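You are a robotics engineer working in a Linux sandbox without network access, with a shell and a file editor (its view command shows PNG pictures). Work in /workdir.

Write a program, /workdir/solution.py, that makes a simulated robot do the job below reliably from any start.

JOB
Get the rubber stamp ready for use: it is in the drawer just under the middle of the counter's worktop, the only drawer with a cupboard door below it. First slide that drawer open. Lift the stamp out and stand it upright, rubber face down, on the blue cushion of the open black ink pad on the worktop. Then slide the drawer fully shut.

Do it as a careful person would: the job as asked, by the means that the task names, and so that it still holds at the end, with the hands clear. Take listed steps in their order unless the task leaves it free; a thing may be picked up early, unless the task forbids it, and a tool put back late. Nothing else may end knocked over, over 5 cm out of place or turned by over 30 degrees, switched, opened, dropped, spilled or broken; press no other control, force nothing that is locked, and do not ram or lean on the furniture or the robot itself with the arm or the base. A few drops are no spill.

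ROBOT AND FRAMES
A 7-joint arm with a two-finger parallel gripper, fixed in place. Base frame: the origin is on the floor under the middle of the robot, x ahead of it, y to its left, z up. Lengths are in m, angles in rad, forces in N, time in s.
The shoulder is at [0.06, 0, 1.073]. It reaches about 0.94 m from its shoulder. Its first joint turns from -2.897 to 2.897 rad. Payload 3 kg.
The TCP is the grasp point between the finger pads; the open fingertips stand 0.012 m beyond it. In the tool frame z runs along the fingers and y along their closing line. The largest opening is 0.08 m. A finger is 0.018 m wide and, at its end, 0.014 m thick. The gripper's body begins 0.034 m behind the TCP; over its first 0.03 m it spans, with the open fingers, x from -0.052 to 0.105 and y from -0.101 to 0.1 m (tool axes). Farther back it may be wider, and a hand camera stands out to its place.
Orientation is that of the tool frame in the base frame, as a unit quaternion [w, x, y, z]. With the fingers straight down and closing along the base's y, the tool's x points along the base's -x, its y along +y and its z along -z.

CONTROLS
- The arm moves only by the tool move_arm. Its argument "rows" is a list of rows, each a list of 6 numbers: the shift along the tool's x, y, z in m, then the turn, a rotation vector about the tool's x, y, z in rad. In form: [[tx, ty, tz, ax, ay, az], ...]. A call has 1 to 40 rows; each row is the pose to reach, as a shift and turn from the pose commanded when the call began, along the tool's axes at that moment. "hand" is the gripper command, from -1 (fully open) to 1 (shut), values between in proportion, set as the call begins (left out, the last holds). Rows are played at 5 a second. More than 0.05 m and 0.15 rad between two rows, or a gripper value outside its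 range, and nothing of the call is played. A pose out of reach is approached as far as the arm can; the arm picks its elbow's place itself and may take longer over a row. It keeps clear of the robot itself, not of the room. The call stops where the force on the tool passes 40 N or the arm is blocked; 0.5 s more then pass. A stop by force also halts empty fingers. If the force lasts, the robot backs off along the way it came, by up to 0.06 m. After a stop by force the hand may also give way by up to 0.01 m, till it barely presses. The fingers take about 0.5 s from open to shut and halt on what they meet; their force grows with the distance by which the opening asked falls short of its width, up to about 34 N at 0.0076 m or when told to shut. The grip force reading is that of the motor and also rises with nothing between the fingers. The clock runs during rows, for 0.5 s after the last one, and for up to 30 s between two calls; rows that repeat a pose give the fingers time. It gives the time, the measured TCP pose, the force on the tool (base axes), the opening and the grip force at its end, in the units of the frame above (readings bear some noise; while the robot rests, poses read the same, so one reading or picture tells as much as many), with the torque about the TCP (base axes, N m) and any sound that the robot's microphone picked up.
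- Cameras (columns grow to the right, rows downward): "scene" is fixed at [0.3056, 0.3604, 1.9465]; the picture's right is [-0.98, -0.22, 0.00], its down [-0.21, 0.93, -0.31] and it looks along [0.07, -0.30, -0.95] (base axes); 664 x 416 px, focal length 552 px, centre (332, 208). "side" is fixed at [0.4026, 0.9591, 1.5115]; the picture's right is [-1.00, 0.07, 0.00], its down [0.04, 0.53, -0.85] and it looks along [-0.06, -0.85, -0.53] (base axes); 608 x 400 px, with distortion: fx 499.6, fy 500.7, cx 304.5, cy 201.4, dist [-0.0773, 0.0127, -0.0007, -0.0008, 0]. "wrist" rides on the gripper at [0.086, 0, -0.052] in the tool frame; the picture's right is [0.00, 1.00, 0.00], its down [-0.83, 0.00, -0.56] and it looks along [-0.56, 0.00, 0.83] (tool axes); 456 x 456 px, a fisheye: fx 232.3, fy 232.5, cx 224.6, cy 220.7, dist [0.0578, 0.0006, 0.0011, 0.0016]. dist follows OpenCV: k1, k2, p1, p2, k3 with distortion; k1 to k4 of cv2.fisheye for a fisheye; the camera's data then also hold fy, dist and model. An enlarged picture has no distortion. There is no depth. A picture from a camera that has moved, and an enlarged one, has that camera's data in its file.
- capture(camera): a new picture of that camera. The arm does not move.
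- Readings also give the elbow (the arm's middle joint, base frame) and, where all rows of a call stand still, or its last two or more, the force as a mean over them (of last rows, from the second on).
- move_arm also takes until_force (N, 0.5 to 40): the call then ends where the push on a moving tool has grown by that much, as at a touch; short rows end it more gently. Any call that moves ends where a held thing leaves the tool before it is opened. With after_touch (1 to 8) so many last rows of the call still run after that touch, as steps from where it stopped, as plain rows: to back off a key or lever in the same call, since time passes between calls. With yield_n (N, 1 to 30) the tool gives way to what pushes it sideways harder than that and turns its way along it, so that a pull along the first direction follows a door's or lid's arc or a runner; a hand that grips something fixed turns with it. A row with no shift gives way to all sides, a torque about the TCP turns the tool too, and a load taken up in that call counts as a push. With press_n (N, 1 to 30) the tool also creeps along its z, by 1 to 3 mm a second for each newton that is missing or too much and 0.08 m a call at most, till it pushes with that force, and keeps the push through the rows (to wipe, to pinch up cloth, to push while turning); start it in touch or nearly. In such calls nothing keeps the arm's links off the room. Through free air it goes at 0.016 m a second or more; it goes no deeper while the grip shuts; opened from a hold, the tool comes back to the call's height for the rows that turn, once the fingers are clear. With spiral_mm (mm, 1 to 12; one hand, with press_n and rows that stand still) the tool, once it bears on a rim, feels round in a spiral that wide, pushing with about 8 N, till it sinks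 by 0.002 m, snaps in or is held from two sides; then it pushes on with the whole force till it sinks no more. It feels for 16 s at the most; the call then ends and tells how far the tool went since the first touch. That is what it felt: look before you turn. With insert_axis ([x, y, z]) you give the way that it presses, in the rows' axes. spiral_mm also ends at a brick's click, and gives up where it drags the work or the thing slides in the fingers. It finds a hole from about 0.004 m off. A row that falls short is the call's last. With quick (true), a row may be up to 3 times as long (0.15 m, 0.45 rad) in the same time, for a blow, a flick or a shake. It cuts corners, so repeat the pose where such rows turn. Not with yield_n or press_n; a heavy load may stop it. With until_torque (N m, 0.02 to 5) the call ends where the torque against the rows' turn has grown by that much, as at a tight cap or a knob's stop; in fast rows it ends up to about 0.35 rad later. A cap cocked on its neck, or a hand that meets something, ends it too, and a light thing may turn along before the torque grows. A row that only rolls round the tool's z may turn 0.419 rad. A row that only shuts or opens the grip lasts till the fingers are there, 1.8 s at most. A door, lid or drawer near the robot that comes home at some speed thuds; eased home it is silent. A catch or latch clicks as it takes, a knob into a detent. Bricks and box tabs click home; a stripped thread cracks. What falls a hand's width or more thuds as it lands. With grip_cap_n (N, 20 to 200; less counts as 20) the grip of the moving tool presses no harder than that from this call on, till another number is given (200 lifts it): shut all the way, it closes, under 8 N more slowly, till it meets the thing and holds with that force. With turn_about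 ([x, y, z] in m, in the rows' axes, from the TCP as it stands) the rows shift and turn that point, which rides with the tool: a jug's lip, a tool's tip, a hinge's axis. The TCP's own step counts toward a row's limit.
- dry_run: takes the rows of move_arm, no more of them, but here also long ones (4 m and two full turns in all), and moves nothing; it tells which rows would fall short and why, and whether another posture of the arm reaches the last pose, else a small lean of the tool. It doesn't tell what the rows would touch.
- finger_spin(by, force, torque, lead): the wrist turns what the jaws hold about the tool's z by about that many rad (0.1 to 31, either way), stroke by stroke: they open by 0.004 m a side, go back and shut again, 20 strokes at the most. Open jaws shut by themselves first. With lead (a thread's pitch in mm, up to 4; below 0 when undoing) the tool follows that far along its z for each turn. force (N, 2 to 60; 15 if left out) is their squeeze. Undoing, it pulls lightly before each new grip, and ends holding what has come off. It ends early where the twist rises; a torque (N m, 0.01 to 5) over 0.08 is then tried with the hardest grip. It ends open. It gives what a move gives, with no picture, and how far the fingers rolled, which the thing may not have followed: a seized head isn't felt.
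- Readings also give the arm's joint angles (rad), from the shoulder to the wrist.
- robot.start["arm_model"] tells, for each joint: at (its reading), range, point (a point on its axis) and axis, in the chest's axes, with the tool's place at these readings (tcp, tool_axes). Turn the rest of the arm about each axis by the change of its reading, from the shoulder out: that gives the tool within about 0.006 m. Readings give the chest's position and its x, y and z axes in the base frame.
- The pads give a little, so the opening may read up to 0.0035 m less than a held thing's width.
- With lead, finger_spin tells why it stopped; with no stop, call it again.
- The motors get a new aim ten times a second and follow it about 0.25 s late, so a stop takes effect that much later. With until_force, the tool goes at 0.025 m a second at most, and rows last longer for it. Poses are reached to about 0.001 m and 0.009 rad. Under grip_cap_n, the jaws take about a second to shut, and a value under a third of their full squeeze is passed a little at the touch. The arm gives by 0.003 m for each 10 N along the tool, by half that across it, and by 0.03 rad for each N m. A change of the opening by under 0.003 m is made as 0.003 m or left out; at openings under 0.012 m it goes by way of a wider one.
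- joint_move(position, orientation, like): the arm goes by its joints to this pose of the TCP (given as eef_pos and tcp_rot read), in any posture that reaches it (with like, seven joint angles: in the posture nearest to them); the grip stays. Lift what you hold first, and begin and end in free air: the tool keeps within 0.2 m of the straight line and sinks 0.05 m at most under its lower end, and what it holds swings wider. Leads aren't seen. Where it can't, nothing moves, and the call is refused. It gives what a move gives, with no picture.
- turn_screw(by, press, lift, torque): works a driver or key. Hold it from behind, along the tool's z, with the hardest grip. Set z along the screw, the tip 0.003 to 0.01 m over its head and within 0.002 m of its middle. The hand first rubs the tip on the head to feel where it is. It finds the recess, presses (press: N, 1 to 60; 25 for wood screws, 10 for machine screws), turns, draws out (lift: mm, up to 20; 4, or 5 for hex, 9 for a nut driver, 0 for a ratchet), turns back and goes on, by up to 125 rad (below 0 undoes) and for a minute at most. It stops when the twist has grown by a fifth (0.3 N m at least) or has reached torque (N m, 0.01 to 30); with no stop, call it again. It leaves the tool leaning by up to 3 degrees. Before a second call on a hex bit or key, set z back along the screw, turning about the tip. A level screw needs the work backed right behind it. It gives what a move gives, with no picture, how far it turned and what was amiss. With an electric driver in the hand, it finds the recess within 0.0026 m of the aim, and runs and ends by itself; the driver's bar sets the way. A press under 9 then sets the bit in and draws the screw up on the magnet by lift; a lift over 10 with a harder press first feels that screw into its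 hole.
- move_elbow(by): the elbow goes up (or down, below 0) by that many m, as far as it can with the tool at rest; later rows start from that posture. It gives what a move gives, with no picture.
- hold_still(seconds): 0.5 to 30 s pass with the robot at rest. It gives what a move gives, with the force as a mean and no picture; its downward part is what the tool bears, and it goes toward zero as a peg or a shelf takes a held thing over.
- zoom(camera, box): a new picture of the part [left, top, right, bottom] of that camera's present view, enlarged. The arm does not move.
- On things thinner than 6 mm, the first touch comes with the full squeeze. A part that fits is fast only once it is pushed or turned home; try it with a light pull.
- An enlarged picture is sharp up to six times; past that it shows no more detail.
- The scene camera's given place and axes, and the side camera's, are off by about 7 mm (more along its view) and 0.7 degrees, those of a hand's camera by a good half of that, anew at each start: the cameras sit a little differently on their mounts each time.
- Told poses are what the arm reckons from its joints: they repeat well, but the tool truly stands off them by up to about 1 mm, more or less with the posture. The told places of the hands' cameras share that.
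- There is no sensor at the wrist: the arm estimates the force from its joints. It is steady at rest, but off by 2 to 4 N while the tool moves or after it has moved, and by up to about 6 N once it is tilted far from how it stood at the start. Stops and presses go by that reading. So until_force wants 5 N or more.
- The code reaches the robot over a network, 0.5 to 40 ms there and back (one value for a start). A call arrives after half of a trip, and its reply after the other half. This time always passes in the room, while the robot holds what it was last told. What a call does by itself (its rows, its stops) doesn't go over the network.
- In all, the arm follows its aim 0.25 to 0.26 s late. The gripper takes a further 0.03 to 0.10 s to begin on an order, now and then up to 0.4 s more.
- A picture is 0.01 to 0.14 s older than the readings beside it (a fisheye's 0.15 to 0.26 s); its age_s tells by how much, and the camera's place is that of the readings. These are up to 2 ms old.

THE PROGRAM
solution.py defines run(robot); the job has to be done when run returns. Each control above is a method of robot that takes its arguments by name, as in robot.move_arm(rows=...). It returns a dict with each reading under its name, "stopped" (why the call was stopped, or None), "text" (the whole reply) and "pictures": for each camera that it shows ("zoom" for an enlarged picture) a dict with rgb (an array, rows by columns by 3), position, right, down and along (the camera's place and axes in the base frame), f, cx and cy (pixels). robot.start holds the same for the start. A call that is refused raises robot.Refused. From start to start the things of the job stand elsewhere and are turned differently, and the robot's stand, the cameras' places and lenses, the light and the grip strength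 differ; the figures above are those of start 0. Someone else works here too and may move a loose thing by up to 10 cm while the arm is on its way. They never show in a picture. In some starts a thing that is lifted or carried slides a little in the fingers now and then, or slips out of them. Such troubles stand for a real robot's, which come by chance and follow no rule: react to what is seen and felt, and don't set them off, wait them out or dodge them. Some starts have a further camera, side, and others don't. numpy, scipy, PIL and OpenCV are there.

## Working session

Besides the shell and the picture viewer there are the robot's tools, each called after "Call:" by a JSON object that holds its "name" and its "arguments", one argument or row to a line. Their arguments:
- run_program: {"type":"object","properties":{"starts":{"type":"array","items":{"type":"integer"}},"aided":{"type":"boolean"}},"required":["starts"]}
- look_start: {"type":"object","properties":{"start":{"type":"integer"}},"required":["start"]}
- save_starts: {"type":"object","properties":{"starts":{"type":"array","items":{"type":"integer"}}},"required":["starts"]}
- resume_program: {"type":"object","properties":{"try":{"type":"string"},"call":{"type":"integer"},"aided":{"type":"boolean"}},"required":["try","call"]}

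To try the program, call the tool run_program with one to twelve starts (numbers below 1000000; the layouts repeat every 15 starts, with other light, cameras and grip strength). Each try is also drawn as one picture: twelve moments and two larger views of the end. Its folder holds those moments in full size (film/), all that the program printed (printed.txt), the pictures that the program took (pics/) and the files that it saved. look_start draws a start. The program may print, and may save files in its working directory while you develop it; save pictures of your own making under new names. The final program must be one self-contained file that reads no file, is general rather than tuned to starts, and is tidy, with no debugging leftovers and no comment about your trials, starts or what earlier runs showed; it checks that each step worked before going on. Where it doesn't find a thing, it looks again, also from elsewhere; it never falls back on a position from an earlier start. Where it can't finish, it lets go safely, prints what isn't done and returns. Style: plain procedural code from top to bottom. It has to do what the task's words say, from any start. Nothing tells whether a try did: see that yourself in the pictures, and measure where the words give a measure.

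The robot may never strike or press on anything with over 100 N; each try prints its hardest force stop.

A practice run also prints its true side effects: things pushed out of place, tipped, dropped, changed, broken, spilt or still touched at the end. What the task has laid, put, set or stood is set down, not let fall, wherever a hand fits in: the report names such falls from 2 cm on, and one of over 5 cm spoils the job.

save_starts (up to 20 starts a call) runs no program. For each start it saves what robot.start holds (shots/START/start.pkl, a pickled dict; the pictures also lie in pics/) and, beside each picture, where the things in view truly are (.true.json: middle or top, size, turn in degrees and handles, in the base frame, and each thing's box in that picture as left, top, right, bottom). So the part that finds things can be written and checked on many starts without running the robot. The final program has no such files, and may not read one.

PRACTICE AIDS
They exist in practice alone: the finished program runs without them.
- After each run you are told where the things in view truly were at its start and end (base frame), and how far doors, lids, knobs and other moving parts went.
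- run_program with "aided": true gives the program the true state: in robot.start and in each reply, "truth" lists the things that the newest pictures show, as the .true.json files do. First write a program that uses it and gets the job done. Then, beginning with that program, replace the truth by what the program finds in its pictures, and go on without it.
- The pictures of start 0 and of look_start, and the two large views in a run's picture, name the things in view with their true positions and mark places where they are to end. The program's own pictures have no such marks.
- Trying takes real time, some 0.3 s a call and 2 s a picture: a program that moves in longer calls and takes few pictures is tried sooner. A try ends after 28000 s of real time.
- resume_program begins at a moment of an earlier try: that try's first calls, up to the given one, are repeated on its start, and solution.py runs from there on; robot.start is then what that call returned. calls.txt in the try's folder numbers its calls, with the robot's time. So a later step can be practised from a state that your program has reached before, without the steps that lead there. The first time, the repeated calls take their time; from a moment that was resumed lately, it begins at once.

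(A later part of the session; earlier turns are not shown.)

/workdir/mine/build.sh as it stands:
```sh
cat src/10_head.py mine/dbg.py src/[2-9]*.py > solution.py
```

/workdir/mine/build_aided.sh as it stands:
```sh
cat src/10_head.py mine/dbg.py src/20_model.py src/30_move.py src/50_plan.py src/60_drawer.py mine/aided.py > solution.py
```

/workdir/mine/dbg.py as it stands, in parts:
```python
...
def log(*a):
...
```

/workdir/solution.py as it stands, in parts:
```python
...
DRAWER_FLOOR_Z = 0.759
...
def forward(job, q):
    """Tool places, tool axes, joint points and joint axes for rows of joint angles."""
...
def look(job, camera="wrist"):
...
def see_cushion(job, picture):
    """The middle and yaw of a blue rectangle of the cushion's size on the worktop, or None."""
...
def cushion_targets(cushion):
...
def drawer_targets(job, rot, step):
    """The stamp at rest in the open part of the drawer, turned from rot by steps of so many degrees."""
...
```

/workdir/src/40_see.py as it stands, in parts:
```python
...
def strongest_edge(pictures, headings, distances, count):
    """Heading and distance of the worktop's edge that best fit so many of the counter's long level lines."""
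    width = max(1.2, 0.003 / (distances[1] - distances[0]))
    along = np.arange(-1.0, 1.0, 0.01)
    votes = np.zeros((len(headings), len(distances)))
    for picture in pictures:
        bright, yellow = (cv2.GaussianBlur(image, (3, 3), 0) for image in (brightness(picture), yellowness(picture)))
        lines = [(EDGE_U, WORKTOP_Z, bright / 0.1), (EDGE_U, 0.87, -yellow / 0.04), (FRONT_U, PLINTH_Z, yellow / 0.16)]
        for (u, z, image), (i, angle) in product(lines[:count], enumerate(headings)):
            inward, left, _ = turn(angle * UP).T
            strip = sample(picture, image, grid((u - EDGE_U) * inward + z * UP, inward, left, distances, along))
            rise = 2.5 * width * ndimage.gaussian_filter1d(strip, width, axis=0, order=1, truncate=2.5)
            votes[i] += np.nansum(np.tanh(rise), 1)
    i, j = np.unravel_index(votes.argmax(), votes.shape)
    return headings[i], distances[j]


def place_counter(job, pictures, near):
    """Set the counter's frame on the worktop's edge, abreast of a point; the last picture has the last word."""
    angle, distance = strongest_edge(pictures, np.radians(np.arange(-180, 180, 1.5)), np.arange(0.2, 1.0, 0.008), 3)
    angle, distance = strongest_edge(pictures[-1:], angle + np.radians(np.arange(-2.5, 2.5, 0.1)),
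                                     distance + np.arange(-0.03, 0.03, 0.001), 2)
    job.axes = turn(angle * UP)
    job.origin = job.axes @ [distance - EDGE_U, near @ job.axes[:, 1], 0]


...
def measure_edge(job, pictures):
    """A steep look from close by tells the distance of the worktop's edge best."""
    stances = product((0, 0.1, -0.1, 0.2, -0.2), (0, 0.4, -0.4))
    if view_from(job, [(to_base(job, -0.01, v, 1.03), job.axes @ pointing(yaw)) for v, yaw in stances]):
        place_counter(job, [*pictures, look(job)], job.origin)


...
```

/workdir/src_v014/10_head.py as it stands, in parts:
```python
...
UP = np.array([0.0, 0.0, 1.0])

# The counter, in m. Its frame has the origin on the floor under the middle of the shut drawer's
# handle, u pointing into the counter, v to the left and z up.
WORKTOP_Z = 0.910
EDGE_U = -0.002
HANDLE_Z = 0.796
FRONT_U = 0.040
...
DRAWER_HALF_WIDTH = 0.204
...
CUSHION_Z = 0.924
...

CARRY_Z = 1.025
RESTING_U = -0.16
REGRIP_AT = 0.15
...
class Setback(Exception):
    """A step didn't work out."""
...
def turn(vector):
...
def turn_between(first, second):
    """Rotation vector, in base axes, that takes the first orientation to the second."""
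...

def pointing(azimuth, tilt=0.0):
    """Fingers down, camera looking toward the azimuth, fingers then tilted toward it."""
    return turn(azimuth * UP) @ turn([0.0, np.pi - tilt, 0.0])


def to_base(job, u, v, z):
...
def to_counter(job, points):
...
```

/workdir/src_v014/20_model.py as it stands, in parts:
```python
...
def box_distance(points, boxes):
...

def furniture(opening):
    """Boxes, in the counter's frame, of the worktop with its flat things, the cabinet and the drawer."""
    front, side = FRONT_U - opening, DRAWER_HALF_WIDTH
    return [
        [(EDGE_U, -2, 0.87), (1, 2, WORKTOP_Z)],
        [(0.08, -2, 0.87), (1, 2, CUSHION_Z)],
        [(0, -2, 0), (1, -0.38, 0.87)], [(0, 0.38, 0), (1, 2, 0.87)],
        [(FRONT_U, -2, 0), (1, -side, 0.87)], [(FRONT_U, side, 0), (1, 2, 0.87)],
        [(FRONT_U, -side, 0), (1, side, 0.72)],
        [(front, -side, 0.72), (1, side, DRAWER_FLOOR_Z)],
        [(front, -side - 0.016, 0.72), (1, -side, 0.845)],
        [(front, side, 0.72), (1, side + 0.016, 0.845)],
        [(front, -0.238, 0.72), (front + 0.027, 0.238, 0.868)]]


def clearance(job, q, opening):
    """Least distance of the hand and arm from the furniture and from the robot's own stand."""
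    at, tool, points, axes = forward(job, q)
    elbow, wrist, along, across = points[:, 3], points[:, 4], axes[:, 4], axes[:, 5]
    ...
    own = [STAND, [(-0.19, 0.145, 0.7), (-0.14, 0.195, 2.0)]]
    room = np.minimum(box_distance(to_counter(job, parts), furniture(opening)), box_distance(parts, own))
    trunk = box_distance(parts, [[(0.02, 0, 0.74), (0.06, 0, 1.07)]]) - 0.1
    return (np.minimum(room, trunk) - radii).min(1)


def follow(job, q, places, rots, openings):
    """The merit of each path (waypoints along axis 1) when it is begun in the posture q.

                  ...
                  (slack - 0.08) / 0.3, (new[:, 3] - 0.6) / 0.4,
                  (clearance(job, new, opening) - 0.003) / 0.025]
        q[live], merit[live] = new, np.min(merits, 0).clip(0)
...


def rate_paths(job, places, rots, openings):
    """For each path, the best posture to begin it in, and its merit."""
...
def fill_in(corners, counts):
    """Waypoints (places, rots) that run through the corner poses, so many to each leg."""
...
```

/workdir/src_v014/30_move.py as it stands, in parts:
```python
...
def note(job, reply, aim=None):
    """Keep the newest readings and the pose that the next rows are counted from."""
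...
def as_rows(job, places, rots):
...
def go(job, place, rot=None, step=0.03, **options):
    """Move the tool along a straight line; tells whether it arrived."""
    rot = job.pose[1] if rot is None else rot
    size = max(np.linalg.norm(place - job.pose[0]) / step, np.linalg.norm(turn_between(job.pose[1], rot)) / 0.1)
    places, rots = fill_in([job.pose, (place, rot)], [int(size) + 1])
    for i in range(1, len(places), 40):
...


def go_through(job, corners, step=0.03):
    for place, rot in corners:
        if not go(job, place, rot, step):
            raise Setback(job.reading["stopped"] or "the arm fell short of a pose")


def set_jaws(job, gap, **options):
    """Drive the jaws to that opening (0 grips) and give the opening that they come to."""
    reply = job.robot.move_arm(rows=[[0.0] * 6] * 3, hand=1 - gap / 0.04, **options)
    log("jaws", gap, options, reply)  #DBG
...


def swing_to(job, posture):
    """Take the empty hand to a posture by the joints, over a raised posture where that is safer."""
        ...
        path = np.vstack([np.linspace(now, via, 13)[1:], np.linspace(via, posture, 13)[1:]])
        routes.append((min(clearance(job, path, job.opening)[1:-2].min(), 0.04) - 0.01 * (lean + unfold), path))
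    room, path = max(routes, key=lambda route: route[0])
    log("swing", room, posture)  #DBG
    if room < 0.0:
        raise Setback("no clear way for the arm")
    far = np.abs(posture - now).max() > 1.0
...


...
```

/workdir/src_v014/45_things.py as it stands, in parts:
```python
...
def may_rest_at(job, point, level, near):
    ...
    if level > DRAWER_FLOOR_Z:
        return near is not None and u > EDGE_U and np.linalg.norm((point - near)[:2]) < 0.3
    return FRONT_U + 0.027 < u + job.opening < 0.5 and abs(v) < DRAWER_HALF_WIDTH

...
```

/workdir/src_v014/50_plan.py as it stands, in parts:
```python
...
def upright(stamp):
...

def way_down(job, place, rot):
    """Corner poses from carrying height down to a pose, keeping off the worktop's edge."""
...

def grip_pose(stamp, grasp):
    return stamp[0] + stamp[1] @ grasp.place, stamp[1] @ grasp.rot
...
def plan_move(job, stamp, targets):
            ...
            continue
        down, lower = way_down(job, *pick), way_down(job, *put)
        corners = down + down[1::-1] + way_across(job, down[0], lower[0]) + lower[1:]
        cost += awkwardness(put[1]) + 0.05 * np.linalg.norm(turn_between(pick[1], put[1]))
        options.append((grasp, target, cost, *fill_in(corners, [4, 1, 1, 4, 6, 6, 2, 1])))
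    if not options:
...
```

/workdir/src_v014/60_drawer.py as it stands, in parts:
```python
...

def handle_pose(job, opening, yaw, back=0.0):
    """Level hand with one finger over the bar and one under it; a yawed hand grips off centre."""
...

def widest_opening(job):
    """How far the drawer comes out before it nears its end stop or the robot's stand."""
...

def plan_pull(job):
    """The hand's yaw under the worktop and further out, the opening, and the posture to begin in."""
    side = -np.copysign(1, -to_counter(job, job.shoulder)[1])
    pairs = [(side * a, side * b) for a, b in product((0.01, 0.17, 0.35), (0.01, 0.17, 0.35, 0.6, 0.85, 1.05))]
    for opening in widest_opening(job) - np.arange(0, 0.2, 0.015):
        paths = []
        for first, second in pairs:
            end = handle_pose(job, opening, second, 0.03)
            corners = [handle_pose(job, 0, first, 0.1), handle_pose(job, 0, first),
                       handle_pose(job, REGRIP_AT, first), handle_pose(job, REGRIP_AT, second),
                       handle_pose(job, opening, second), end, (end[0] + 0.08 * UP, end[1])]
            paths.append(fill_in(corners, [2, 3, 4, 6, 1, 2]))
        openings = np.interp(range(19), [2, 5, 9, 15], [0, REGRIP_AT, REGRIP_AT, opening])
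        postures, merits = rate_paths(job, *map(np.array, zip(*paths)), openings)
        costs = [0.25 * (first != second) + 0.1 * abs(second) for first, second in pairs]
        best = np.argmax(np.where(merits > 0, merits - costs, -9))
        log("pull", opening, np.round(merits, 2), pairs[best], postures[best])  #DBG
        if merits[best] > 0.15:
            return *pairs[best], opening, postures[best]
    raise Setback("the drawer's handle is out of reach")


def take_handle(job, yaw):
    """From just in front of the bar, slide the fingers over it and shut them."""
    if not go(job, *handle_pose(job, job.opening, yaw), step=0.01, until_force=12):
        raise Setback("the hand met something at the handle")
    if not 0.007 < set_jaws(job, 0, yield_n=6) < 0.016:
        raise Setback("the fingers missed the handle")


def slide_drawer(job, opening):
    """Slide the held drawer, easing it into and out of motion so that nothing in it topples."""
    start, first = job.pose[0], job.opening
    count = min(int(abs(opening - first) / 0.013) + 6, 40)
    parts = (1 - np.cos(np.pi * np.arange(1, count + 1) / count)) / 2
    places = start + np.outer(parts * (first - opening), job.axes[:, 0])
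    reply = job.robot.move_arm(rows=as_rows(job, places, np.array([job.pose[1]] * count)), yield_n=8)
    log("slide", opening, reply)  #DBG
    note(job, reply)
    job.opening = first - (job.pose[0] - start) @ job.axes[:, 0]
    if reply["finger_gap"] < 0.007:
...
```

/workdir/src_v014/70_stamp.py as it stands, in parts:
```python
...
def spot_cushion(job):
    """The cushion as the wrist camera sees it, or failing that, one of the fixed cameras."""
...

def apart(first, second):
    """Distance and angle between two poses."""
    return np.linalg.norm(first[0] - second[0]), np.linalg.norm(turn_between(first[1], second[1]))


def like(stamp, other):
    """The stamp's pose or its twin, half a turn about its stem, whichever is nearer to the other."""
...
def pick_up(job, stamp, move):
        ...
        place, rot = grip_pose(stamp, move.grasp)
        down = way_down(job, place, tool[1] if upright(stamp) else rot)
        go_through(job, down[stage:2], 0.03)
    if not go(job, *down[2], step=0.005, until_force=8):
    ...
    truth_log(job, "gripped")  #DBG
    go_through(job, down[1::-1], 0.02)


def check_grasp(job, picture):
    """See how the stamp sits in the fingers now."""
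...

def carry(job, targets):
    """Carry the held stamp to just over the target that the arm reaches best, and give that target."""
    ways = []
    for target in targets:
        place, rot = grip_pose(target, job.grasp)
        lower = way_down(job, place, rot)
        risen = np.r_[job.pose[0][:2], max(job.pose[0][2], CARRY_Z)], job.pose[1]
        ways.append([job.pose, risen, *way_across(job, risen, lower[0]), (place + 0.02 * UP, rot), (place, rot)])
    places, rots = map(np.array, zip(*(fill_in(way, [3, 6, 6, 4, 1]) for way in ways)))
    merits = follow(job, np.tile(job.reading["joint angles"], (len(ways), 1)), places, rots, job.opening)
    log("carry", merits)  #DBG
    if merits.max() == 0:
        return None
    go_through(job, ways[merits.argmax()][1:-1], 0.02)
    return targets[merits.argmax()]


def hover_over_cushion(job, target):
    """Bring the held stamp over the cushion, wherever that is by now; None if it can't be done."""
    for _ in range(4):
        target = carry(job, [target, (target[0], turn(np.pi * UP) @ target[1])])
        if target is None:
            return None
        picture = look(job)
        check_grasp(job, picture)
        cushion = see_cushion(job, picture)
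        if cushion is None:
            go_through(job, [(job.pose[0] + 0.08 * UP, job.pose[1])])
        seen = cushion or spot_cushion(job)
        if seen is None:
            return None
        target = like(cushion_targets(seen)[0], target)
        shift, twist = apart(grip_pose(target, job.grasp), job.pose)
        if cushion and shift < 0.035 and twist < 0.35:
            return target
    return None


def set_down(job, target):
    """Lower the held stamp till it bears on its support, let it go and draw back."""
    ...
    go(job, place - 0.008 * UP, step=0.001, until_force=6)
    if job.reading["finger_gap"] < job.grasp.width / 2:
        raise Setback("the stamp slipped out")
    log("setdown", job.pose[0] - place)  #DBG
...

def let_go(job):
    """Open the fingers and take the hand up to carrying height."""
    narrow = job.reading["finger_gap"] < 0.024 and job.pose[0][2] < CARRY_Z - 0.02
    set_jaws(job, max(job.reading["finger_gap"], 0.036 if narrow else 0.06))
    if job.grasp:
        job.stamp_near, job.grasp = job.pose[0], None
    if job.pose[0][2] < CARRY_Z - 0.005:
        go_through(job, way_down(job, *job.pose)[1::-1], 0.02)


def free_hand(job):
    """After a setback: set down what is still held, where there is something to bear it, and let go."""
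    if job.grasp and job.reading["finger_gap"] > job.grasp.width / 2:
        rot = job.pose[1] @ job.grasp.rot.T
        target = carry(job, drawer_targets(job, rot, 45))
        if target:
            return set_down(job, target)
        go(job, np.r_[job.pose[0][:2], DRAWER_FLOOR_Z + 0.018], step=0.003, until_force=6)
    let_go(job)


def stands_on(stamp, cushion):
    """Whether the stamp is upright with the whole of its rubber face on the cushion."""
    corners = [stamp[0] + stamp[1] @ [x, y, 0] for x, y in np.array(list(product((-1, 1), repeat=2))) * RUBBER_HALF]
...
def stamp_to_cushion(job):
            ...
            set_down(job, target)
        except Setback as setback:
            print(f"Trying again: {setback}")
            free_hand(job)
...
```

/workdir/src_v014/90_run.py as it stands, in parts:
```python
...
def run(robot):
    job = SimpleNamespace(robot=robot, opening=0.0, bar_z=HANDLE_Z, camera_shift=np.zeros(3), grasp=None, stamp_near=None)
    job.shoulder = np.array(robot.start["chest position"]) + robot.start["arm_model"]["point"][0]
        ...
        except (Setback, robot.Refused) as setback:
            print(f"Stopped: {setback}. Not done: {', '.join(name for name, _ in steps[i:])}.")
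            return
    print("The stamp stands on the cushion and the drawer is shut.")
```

```bash
cd /workdir && for r in runs/015_start*; do echo $r $(grep -E '^calib|^handle|^TRUE' $r/log.txt | tr '\n' ' '); done
```

```text
runs/015_start15 calib [-0.005 0.005 0.001] 0.8277 handle 0.2820 0.0770 0.0091 handle 0.1650 0.1998 0.0940 handle 0.0030 0.3265 0.0616 TRUE counter [-3.519 -4.478] 0.1000
runs/015_start16 calib [ 0.001 0. -0.004] 0.8060 handle 0.2970 0.3045 0.0653 handle 0.0060 0.3647 0.0989 TRUE counter [-1.828 -0.739] 0.4000
runs/015_start17 calib [0.003 0.001 0.001] 0.9035 handle 0.1320 0.3367 0.0345 handle 0.0090 0.3193 0.0000 TRUE counter [-2.876 0.536] 0.3000
runs/015_start18 calib [-0.001 -0.001 0.004] 0.8086 handle 0.0450 0.3344 0.0616 handle 0.0060 0.3184 0.0644 TRUE counter [-4.135 -3.5 ] 0.4000
runs/015_start19 calib [-0. -0. 0.004] 0.8794 handle 0.3900 0.2847 0.1018 handle 0.0060 0.3829 0.0188 TRUE counter [-1.488 -0.113] 0.4000
runs/015_start20 calib [-0.002 -0.002 -0.001] 0.8200 handle 0.0990 0.3566 0.1238 handle 0.0060 0.3820 0.0987 TRUE counter [-1.706 -0.826] -0.8000
runs/015_start21 calib [-0.004 0.002 0.002] 0.8929 handle 0.0450 0.3938 0.0564 handle 0.0000 0.3949 0.0262 TRUE counter [-4.432 0.959] -0.5000
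runs/015_start22 calib [ 0.007 -0.005 -0.005] 0.8566 handle 0.1740 0.4124 0.0517 handle 0.0030 0.4037 0.0327 TRUE counter [-2.247 2.493] -0.5000
runs/015_start24 calib [-0.003 0.002 0.002] 0.7547 handle -0.0480 0.3368 0.0800 handle -0.0030 0.3416 0.0752 TRUE counter [-2.144 2.428] 0.1000
runs/015_start26 calib [-0.001 -0.004 -0.002] 0.8218 handle -0.0390 0.4114 0.0209 handle -0.0030 0.3876 0.0201 TRUE counter [0.433 3.008] 0.2000
runs/015_start27 calib [0.002 0.003 0.001] 0.7407 handle 0.4260 0.3109 0.0556 handle 0.0090 0.3265 0.0715 TRUE counter [-4.726 6.415] -0.7000
runs/015_start28 calib [0.002 0.002 0.002] 0.8028 handle 0.1920 0.2271 0.2093 handle 0.1200 0.4023 0.0466 handle 0.0030 0.4229 0.0947 TRUE counter [-1.745 4.438] -0.5000
```

```bash
cd /workdir && cut -c1-150 runs/015_start15/log.txt; python mine/sheet.py /tmp/o.png 3 560 runs/015_start15/pics/0*wrist.png runs/015_start28/pics/00[1-9]_wrist.png; ls runs/015_start15/pics runs/015_start28/pics
```

```text
calib [-0.005  0.005  0.001] 0.8277
swing 0.0217 [-0.45  -0.637  0.178  2.841  0.592  0.461 -0.754]
jm [ 0.464 -0.1    1.142] [-0.287 -0.506  0.006  2.417  0.105  1.135 -0.37 ] -> t=4.5 [0.464, -0.1003, 1.142] F=[-0.4, -1.2, 0.3] gap=0.0799 q=[-0.279
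jm [ 0.454 -0.117  1.07 ] [-0.45  -0.637  0.178  2.841  0.592  0.461 -0.754] -> t=6.1 [0.4542, -0.1175, 1.0699] F=[0.1, -1.6, -0.3] gap=0.0799 q=[-0.4
handle 0.2820 0.0770 0.0091
counter [0.627 0.133 0.   ] -0.2000
swing 0.0195 [ 0.402 -0.636 -0.068  2.847 -0.508  0.454  0.746]
jm [ 0.469 -0.016  1.07 ] [-0.103 -0.637  0.074  2.845  0.146  0.455 -0.151] -> t=11.8 [0.4694, -0.0169, 1.0702] F=[-0.4, -0.5, -0.6] gap=0.0799 q=[-0
jm [0.461 0.085 1.07 ] [ 0.233 -0.636 -0.021  2.846 -0.29   0.455  0.447] -> t=13.3 [0.4604, 0.0855, 1.07] F=[-0.3, -1.7, 0.6] gap=0.0799 q=[0.223, -0
jm [0.455 0.11  1.07 ] [ 0.317 -0.636 -0.044  2.847 -0.399  0.455  0.596] -> t=14.2 [0.4543, 0.1099, 1.0696] F=[-1.0, -2.4, -0.4] gap=0.0799 q=[0.307,
jm [0.447 0.134 1.07 ] [ 0.402 -0.636 -0.068  2.847 -0.508  0.454  0.746] -> t=15.1 [0.4475, 0.1346, 1.0697] F=[-0.4, -1.0, 0.0] gap=0.0799 q=[0.398, 
handle 0.1650 0.1998 0.0940
counter [0.63  0.298 0.   ] -0.3000
swing 0.0400 [ 0.53  -0.518  0.31   2.718 -0.632  0.556  1.324]
jm [0.424 0.217 1.073] [ 0.464 -0.576  0.124  2.781 -0.568  0.506  1.032] -> t=21.2 [0.4243, 0.2173, 1.0725] F=[0.0, -1.0, -0.5] gap=0.0799 q=[0.464, 
jm [0.38 0.3  1.07] [ 0.53  -0.518  0.31   2.718 -0.632  0.556  1.324] -> t=22.3 [0.3792, 0.2996, 1.07] F=[-0.8, -1.8, -2.1] gap=0.0799 q=[0.52, -0.52
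handle 0.0030 0.3265 0.0616
counter [0.625 0.301 0.   ] -0.4000
swing 0.0400 [ 0.523  0.286 -0.028  1.796  0.009  1.06   0.499]
jm [0.502 0.314 1.076] [ 0.522 -0.118  0.145  2.257 -0.305  0.807  0.905] -> t=29.7 [0.5023, 0.314, 1.0768] F=[0.1, -1.7, -1.3] gap=0.0799 q=[0.522, -
jm [0.615 0.302 1.03 ] [ 0.523  0.286 -0.028  1.796  0.009  1.06   0.499] -> t=31.1 [0.6157, 0.3017, 1.0299] F=[-0.2, -0.8, -0.9] gap=0.0799 q=[0.513,
TRUE counter [-3.519 -4.478] 0.1000
runs/015_start15/pics:
000_scene.json
000_scene.png
000_side.json
000_side.png
000_wrist.json
000_wrist.png
004_wrist.json
004_wrist.png
010_wrist.json
010_wrist.png
014_wrist.json
014_wrist.png
018_wrist.json
018_wrist.png

runs/015_start28/pics:
000_scene.json
000_scene.png
000_side.json
000_side.png
000_wrist.json
000_wrist.png
006_wrist.json
006_wrist.png
012_wrist.json
012_wrist.png
016_wrist.json
016_wrist.png
022_wrist.json
022_wrist.png
```

View /tmp/o.png

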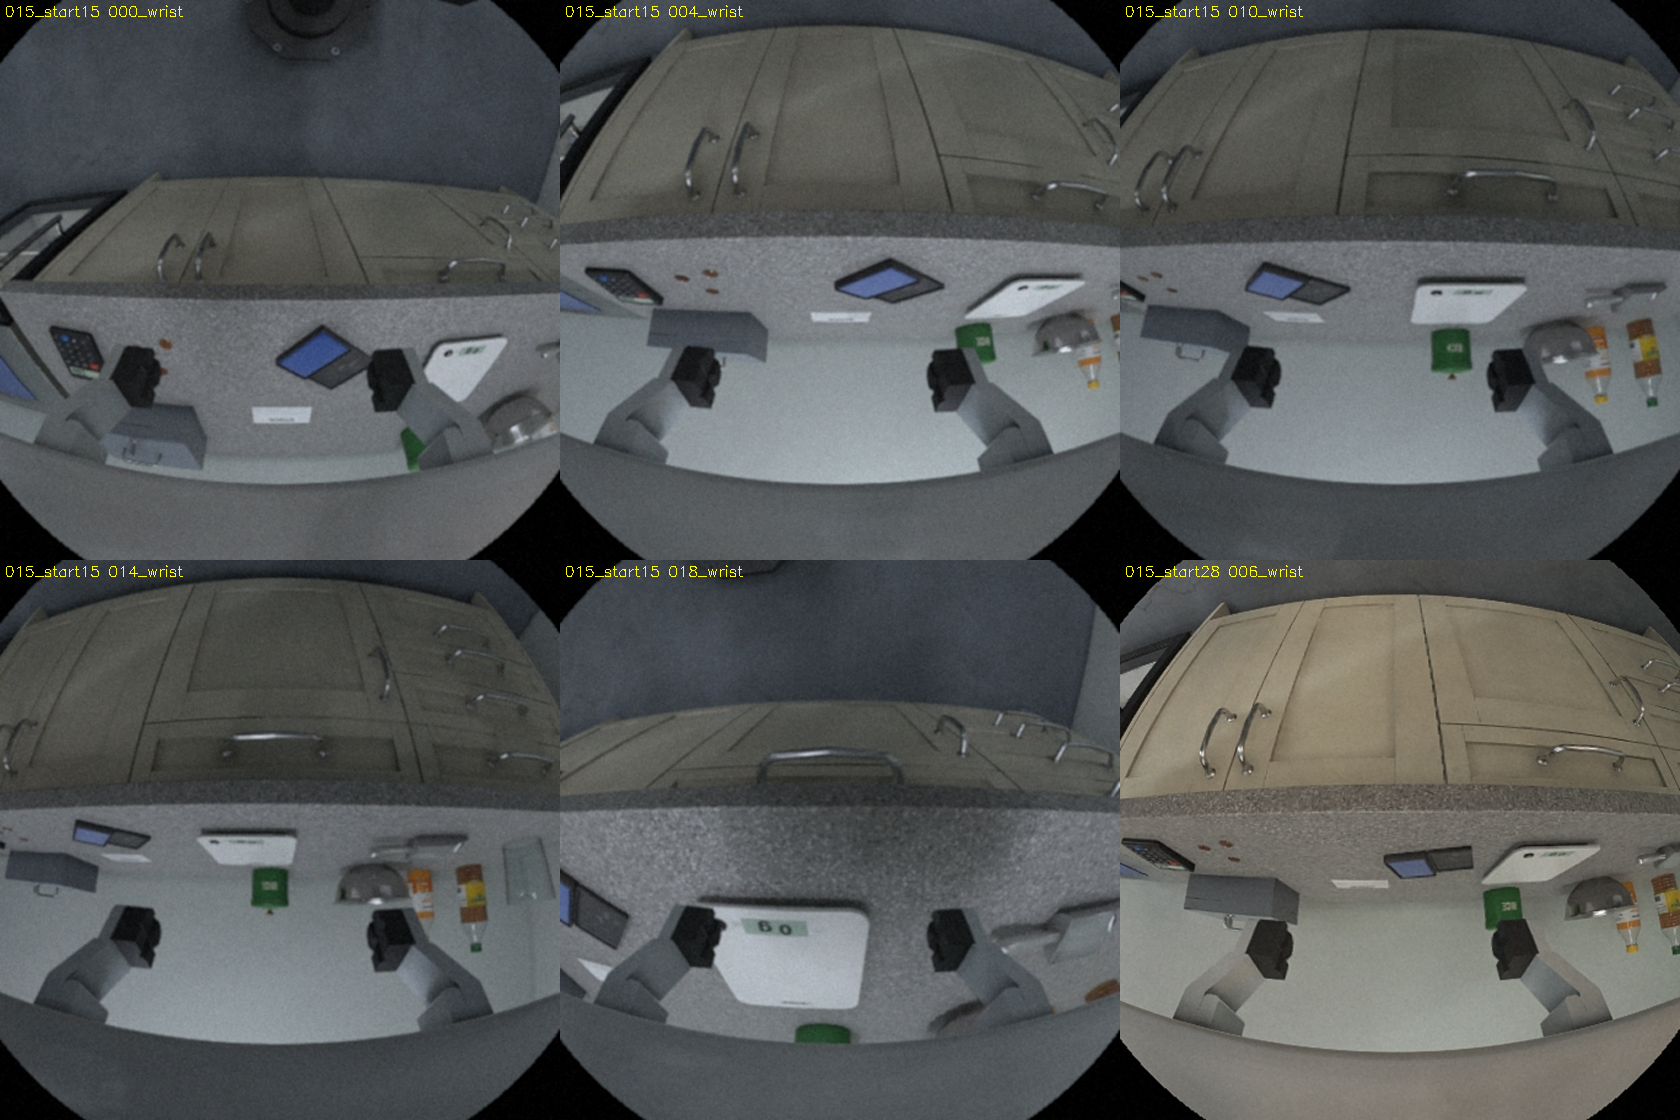

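```bash
cd /workdir && cat > mine/ed.py <<'EOF'
def sub(f,a,b,n=1):
    f='/workdir/src/'+f; s=open(f).read(); assert s.count(a)>=1,(f,a); open(f,'w').write(s.replace(a,b) if n==0 else s.replace(a,b,n))
def between(f,a,b,new):
    f='/workdir/src/'+f; s=open(f).read(); i=s.index(a); j=s.index(b,i+1) if b else len(s); open(f,'w').write(s[:i]+new+s[j:])
EOF
python - <<'EOF'
import sys; sys.path.insert(0,'mine')
from ed import *
# EDGE_U is zero: drop it
sub('10_head.py','EDGE_U = -0.002\n','')
sub('10_head.py','''# The counter, in m. Its frame has the origin on the floor under the middle of the shut drawer's
# handle, u pointing into the counter, v to the left and z up.''','''# The counter, in m. Its frame has the origin on the floor under the middle of the shut drawer's
# handle, which is flush with the worktop's edge; u points into the counter, v to the left, z up.''')
sub('10_head.py','CARRY_Z = 1.025\n','THINGS_Z = 1.005\nCARRY_Z = 1.012\nCLEAR_Z = 1.07\n')
f='20_model.py'
sub(f,'''def furniture(opening):
    """Boxes, in the counter's frame, of the worktop with its flat things, the cabinet and the drawer."""''','''def furniture(opening, things_z=CUSHION_Z):
    """Boxes, in the counter's frame, of the worktop with things up to a height, the cabinet and the drawer."""''')
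sub(f,'''        [(EDGE_U, -2, 0.87), (1, 2, WORKTOP_Z)],
        [(0.08, -2, 0.87), (1, 2, CUSHION_Z)],''','''        [(0, -2, 0.87), (1, 2, WORKTOP_Z)],
        [(0.03, -2, 0.87), (1, 2, things_z)],''')
sub(f,'def clearance(job, q, opening):','def clearance(job, q, boxes):')
sub(f,'"""Least distance of the hand and arm from the furniture and','"""Least distance of the hand and arm from boxes of the furniture and')
sub(f,'box_distance(to_counter(job, parts), furniture(opening))','box_distance(to_counter(job, parts), boxes)')
sub(f,'clearance(job, new, opening)','clearance(job, new, furniture(opening))')
f='30_move.py'
sub(f,'''        routes.append((min(clearance(job, path, job.opening)[1:-2].min(), 0.04) - 0.01 * (lean + unfold), path))
    room, path = max(routes, key=lambda route: route[0])
    log("swing", room, posture)  #DBG
    if room < 0.0:
''','''        room = clearance(job, path, furniture(job.opening, THINGS_Z))[1:-2].min()
        routes.append((room, min(room, 0.04) - 0.01 * (lean + unfold) * (room > 0.01), path))
    room, _, path = max(routes, key=lambda route: route[1])
    log("swing", room, posture)  #DBG
    if room <= 0:
''')
sub(f,'''    for place, rot in corners:
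        if not go(job, place, rot, step):''','''    for place, rot in corners:
        shift, twist = apart(job.pose, (place, rot))
        if (shift > 0.001 or twist > 0.01) and not go(job, place, rot, step):''')
sub('70_stamp.py','''def apart(first, second):
    """Distance and angle between two poses."""
    return np.linalg.norm(first[0] - second[0]), np.linalg.norm(turn_between(first[1], second[1]))


''','')
sub('10_head.py','''def pointing(''','''def apart(first, second):
    """Distance and angle between two poses."""
    return np.linalg.norm(first[0] - second[0]), np.linalg.norm(turn_between(first[1], second[1]))


def pointing(''')
sub(f,'''    size = max(np.linalg.norm(place - job.pose[0]) / step, np.linalg.norm(turn_between(job.pose[1], rot)) / 0.1)
    places, rots = fill_in([job.pose, (place, rot)], [int(size) + 1])''','''    shift, twist = apart(job.pose, (place, rot))
    places, rots = fill_in([job.pose, (place, rot)], [int(max(shift / step, twist / 0.1)) + 1])''')
f='40_see.py'
sub(f,'''lines = [(EDGE_U, WORKTOP_Z, bright / 0.1), (EDGE_U, 0.87, -yellow / 0.04)''','''lines = [(0, WORKTOP_Z, bright / 0.1), (0, 0.87, -yellow / 0.04)''')
sub(f,'(u - EDGE_U) * inward','u * inward')
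sub(f,'[distance - EDGE_U, near','[distance, near')
sub(f,'to_base(job, -0.01, v, 1.03)','to_base(job, -0.01, v, 1.04)')
sub('45_things.py','u > EDGE_U and','u > 0 and')
f='50_plan.py'
between(f,'def way_down','def grip_pose','''def way_down(job, place, rot, height):
    """Corner poses from a height down to a pose, keeping off the worktop's edge."""
    near = place - 0.04 * rot[:, 2]
    u, v, z = to_counter(job, near)
    if place[2] < WORKTOP_Z:
        u = min(u, -0.09)
    return [(to_base(job, u, v, max(z, height)), rot), (near, rot), (place, rot)]


def way_across(job, start, end, inset):
    """Corner poses of a carry that stays over the drawer, or that far inside the worktop's edge."""
    ends = to_counter(job, np.array([start[0], end[0]]))
    corners = np.linspace(*ends, 4)
    if np.abs(ends[:, 1]).max() > DRAWER_HALF_WIDTH and np.ptp(ends[:, 1]) > 0.1:
        for corner, (u, v, _), other in zip(corners[1:3], ends, ends[::-1, 1]):
            corner[:2] = max(u, inset), v if u > 0 else other.clip(-DRAWER_HALF_WIDTH, DRAWER_HALF_WIDTH)
    return [(to_base(job, *corner), rot) for corner, rot in zip(corners, fill_in([start, end], [3])[1])][1:]


''')
sub(f,'''        down, lower = way_down(job, *pick), way_down(job, *put)
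        corners = down + down[1::-1] + way_across(job, down[0], lower[0]) + lower[1:]
''','''        lift, lower = way_down(job, *pick, CARRY_Z)[1::-1], way_down(job, *put, CARRY_Z)
        corners = way_down(job, *pick, CLEAR_Z) + lift + way_across(job, lift[1], lower[0], 0.06) + lower[1:]
''')
sub(f,'[4, 1, 1, 4, 6, 6, 2, 1]','[4, 1, 1, 4, 4, 4, 4, 2, 1]')
f='60_drawer.py'
between(f,'def handle_pose','def widest_opening','''def handle_pose(job, opening, yaw):
    """Level hand with one finger over the bar and one under it; a yawed hand grips off centre."""
    off = -0.05 * yaw if abs(yaw) > 0.4 else 0.0
    rot = job.axes @ turn(yaw * UP) @ turn([np.copysign(np.pi / 2, yaw), 0, 0]) @ pointing(0, np.pi / 2)
    return to_base(job, 0.125 * abs(off) - opening, off, HANDLE_Z), rot


def way_off_handle(job, opening, yaw):
    """Corner poses that draw the open fingers off the bar and lift the hand over the drawer's front."""
    place, rot = handle_pose(job, opening, yaw)
    back = place - rot[:, 2] * (0.1 if opening < 0.1 else 0.03 + 0.025 * abs(yaw))
    return [(back, rot), (back + 0.19 * UP, rot)]


''')
between(f,'def plan_pull',None,'''def plan_pull(job):
    """The hand's yaw under the worktop and further out, the opening, and the posture to begin in."""
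    side = np.copysign(1, -to_counter(job, job.shoulder)[1])
    side = -side  #DBG
    pairs = [(side * a, side * b) for a, b in product((0.01, 0.17, 0.35), (0.01, 0.17, 0.35, 0.6, 0.85, 1.05))]
    for opening in widest_opening(job) - np.arange(0, 0.2, 0.015):
        paths = []
        for first, second in pairs:
            holds = (0, first), (REGRIP_AT, first), (REGRIP_AT, second), (opening, second)
            corners = [way_off_handle(job, 0, first)[0], *(handle_pose(job, *hold) for hold in holds),
                       *way_off_handle(job, opening, second)]
            paths.append(fill_in(corners, [2, 3, 4, 6, 1, 4]))
        openings = np.interp(range(21), [2, 5, 9, 15], [0, REGRIP_AT, REGRIP_AT, opening])
        postures, merits = rate_paths(job, *map(np.array, zip(*paths)), openings)
        costs = [0.25 * (first != second) + 0.1 * abs(second) for first, second in pairs]
        best = np.argmax(np.where(merits > 0.15, merits - costs, -9))
        log("pull", opening, np.round(merits, 2), pairs[best], postures[best])  #DBG
        if merits[best] > 0.15:
            return pairs[best], opening, postures[best]
    raise Setback("the drawer's handle is out of reach")


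def take_handle(job, yaw):
    """Slide the open fingers over the bar and shut them; if they miss it, feel for it further in."""
    for _ in range(5):
        set_jaws(job, 0.045)
        if not go(job, *handle_pose(job, job.opening, yaw), step=0.01, until_force=12):
            raise Setback("the hand met something at the handle")
        if 0.007 < set_jaws(job, 0, yield_n=6) < 0.016:
            return
        if job.opening < -0.01:
            break
        job.opening -= 0.015
    raise Setback("the fingers missed the handle")


def slide_drawer(job, opening):
    """Slide the held drawer, easing it into and out of motion so that nothing in it topples."""
    start, first = job.pose[0], job.opening
    count = min(int(abs(opening - first) / 0.013) + 6, 40)
    parts = (1 - np.cos(np.pi * np.arange(1, count + 1) / count)) / 2
    places = start + np.outer(parts * (first - opening), job.axes[:, 0])
    reply = job.robot.move_arm(rows=as_rows(job, places, np.array([job.pose[1]] * count)), yield_n=8)
    log("slide", opening, reply)  #DBG
    note(job, reply)
    job.opening = first - (job.pose[0] - start) @ job.axes[:, 0]


def bring_drawer_to(job, opening, yaw):
    """Take the handle and slide the drawer, with a new grip if the handle gets away."""
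    for _ in range(3):
        take_handle(job, yaw)
        slide_drawer(job, opening)
        if job.reading["finger_gap"] > 0.007 and abs(job.opening - opening) < 0.02:
            return
    raise Setback("the drawer doesn't follow the hand")


def leave_handle(job, yaw):
    set_jaws(job, 0.045)
    go_through(job, way_off_handle(job, job.opening, yaw))


def open_drawer(job):
    job.yaws, opening, posture = plan_pull(job)
    first, second = job.yaws
    swing_to(job, posture)
    if second != first:
        bring_drawer_to(job, REGRIP_AT, first)
    bring_drawer_to(job, opening, second)
    leave_handle(job, second)
    job.handle_posture = np.array(job.reading["joint angles"])


def press_home(job, force):
    """Push the held drawer in till it bears with that force; tells whether it is shut."""
    start = job.pose[0]
    go(job, start + (max(job.opening, 0) + 0.015) * job.axes[:, 0], step=0.0015, until_force=force)
    job.opening -= (job.pose[0] - start) @ job.axes[:, 0]
    log("shut", job.opening)  #DBG
    return "click" in job.reading["text"] or job.opening < 0.001


def shut_drawer(job):
    first, second = job.yaws
    set_jaws(job, 0.045)
    swing_to(job, job.handle_posture)
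    go_through(job, way_off_handle(job, job.opening, second)[::-1])
    if second != first:
        bring_drawer_to(job, REGRIP_AT, second)
    bring_drawer_to(job, 0.015, first)
    if not (press_home(job, 12) or press_home(job, 28) or job.opening < 0.004):
        raise Setback("the drawer doesn't go fully home")
    leave_handle(job, first)
''')
sub(f,'''    side = np.copysign(1, -to_counter(job, job.shoulder)[1])
    side = -side  #DBG
''','''    side = np.copysign(1, to_counter(job, job.shoulder)[1])
''')
f='70_stamp.py'
sub(f,'''        down = way_down(job, place, tool[1] if upright(stamp) else rot)
''','''        down = way_down(job, place, tool[1] if upright(stamp) else rot, CLEAR_Z)
''')
sub(f,'go_through(job, down[1::-1], 0.02)','go_through(job, way_down(job, *down[2], CARRY_Z)[1::-1], 0.02)')
between(f,'def carry','def hover_over','''def carry(job, targets):
    """Carry the held stamp to just over the target that the arm reaches best, and give that target."""
    risen = np.r_[job.pose[0][:2], max(job.pose[0][2], CARRY_Z)], job.pose[1]
    options = list(product((0.16, 0.11, 0.06), targets))
    ways = []
    for inset, target in options:
        place, rot = grip_pose(target, job.grasp)
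        over = way_down(job, place, rot, CARRY_Z)[0] if place[2] < WORKTOP_Z else (place + 0.024 * UP, rot)
        ways.append([job.pose, risen, *way_across(job, risen, over, inset), (place + 0.02 * UP, rot), (place, rot)])
    places, rots = map(np.array, zip(*(fill_in(way, [3, 5, 5, 5, 4, 1]) for way in ways)))
    merits = follow(job, np.tile(job.reading["joint angles"], (len(ways), 1)), places, rots, job.opening)
    log("carry", merits)  #DBG
    if merits.max() == 0:
        return None
    twists = np.array([apart(way[0], way[-1])[1] for way in ways])
    best = np.argmax(np.where(merits > 0, merits.clip(0, 0.5) - 0.03 * twists, -9))
    go_through(job, ways[best][1:-1], 0.02)
    return options[best][1]


''')
between(f,'def let_go','def free_hand','''def let_go(job):
    """Open the fingers and take the hand up clear of the things."""
    set_jaws(job, job.grasp.width + 0.02 if job.grasp else job.reading["finger_gap"] + 0.01)
    if job.grasp:
        job.stamp_near, job.grasp = job.pose[0], None
    if job.pose[0][2] < CLEAR_Z:
        for pose in way_down(job, *job.pose, CLEAR_Z)[1::-1]:
            go(job, *pose, step=0.02)


''')
sub('90_run.py',' bar_z=HANDLE_Z,','')
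EOF
grep -n EDGE_U src/*.py; sed -n '/^def plan_pull/,/^def take_handle/p' src/60_drawer.py | head -8; sed -n '/^def plan_pull/,+3p' src_v014/60_drawer.py
```

```text
def plan_pull(job):
    """The hand's yaw under the worktop and further out, the opening, and the posture to begin in."""
    side = np.copysign(1, to_counter(job, job.shoulder)[1])
    pairs = [(side * a, side * b) for a, b in product((0.01, 0.17, 0.35), (0.01, 0.17, 0.35, 0.6, 0.85, 1.05))]
    for opening in widest_opening(job) - np.arange(0, 0.2, 0.015):
        paths = []
        for first, second in pairs:
            holds = (0, first), (REGRIP_AT, first), (REGRIP_AT, second), (opening, second)
def plan_pull(job):
    """The hand's yaw under the worktop and further out, the opening, and the posture to begin in."""
    side = -np.copysign(1, -to_counter(job, job.shoulder)[1])
    pairs = [(side * a, side * b) for a, b in product((0.01, 0.17, 0.35), (0.01, 0.17, 0.35, 0.6, 0.85, 1.05))]
```

```bash
cd /workdir && python - <<'EOF'
import sys; sys.path.insert(0,'mine')
from ed import *
f='30_move.py'
between(f,'def swing_to',None,'''def route_to(job, posture):
    """Joint angles on the roomiest way to a posture, straight or over a raised one; None if there is none."""
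    now = np.array(job.reading["joint angles"])
    route, best = None, -1
    for part, lean, unfold in [(0.5, 0, 0), *product((0.2, 0.5, 0.8), (0.15, 0.35, 0), (0, 0.25, 0.5))]:
        via = now + part * (posture - now) - [0, lean, 0, unfold, 0, 0, 0]
        path = np.vstack([np.linspace(now, via, 13)[1:], np.linspace(via, posture, 13)[1:]])
        rooms = [clearance(job, path[1:-2], furniture(job.opening, z)).min() for z in (CUSHION_Z, THINGS_Z)]
        merit = np.minimum(rooms, 0.04).sum() - 0.01 * (lean + unfold)
        if rooms[0] > 0.002 and merit > best:
            route, best = path, merit
    log("swing", float(best), posture)  #DBG
    return route


def swing_to(job, posture):
    """Take the empty hand to a posture by the joints."""
    route = route_to(job, posture)
    if route is None:
        raise Setback("there is no clear way for the arm")
    far = np.abs(posture - job.reading["joint angles"]).max() > 1.0
    for q in route[5::6] if far else route[11::12]:
        place, rot, _, _ = forward(job, q[None])
        x, y, z, w = Rotation.from_matrix(rot[0]).as_quat()
        reply = job.robot.joint_move(position=place[0].tolist(), orientation=[w, x, y, z], like=q.tolist())
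        log("jm", place[0], q, reply)  #DBG
        note(job, reply)
        if reply["stopped"]:
            raise Setback(reply["stopped"])


def view_from(job, poses):
    """Take the empty hand to the first of these poses that it reaches with room to spare, if any."""
    places, rots = (np.array(part)[:, None] for part in zip(*poses))
    postures, merits = rate_paths(job, places, rots, job.opening)
    for posture in postures[merits > 0.3]:
        if route_to(job, posture) is not None:
            swing_to(job, posture)
            return True
    return False


''')
sub(f,'hand=1 - gap / 0.04','hand=max(1 - gap / 0.04, -1.0)')
f='70_stamp.py'
between(f,'def free_hand','def stands_on','''def free_hand(job):
    """After a setback: set down what is still held, in the drawer if that can be done, and let go."""
    if holding(job):
        try:
            return set_down(job, carry(job, drawer_targets(job, job.pose[1] @ job.grasp.rot.T, 45)))
        except Setback as setback:
            print(f"Letting go here: {setback}")
    if holding(job):
        go(job, np.r_[job.pose[0][:2], DRAWER_FLOOR_Z + 0.018], step=0.003, until_force=6)
    let_go(job)


''')
sub(f,'''    if merits.max() == 0:
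        return None
''','''    if merits.max() == 0:
        raise Setback("there is no way to the place for the stamp")
''')
between(f,'def hover_over','def set_down','''def hover_over_cushion(job, target):
    """Bring the held stamp over the cushion, wherever that is by now, and give its pose there."""
    for _ in range(4):
        target = carry(job, [target, (target[0], turn(np.pi * UP) @ target[1])])
        picture = look(job)
        check_grasp(job, picture)
        cushion = see_cushion(job, picture)
        if cushion is None:
            go_through(job, [(job.pose[0] + 0.08 * UP, job.pose[1])])
        seen = cushion or spot_cushion(job)
        if seen is None:
            break
        target = like(cushion_targets(seen)[0], target)
        shift, twist = apart(grip_pose(target, job.grasp), job.pose)
        if cushion and shift < 0.04 and twist < 0.35:
            return target
    raise Setback("the cushion isn't under the stamp")


''')
sub(f,'''    if job.reading["finger_gap"] < job.grasp.width / 2:
        raise''','''    if not holding(job):
        raise''')
sub(f,'''def check_grasp''','''def holding(job):
    return job.grasp is not None and job.reading["finger_gap"] > job.grasp.width / 2


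def check_grasp''')
sub(f,'''            if target is None:
                raise Setback("there is no way to the place for the stamp")
''','')
sub(f,'''        except Setback as setback:
            print(f"Trying again''','''        except (Setback, job.robot.Refused) as setback:
            print(f"Trying again''')
sub('90_run.py','''steps[i:])}.")
''','''steps[i:])}.")
            free_hand(job)
''')
EOF
sh mine/build.sh; python -c "import ast;ast.parse(open('solution.py').read())"
cat > mine/sum.sh <<'EOF'
for r in runs/$1_start*; do echo "== $r: $(tr '\n' '|' < $r/printed.txt | cut -c1-400)"; grep -E '^(TRUE counter|pull|MOVE|inhand|setdown|stands|shut|carry)|stopped in row .*(left|passed|blocked)|thud' $r/log.txt | sed -E 's/np.float64//g; s/(0\.[0-9]{3})[0-9]+/\1/g; s/^pull ([0-9.]+) \[[^]]*\] (\(.*\)) \[.*/pull \1 \2/; s/^(MOVE \[[^]]*\] [^[]*)\[.*/\1/; s/q=\[[^]]*\]//; s/  +/ /g' | cut -c1-150 | tr '\n' ';'; echo; echo "   minswing $(grep ^swing $r/log.txt | cut -d' ' -f2 | sort -n | head -1)"; done
EOF
```

```text
(no output)
```

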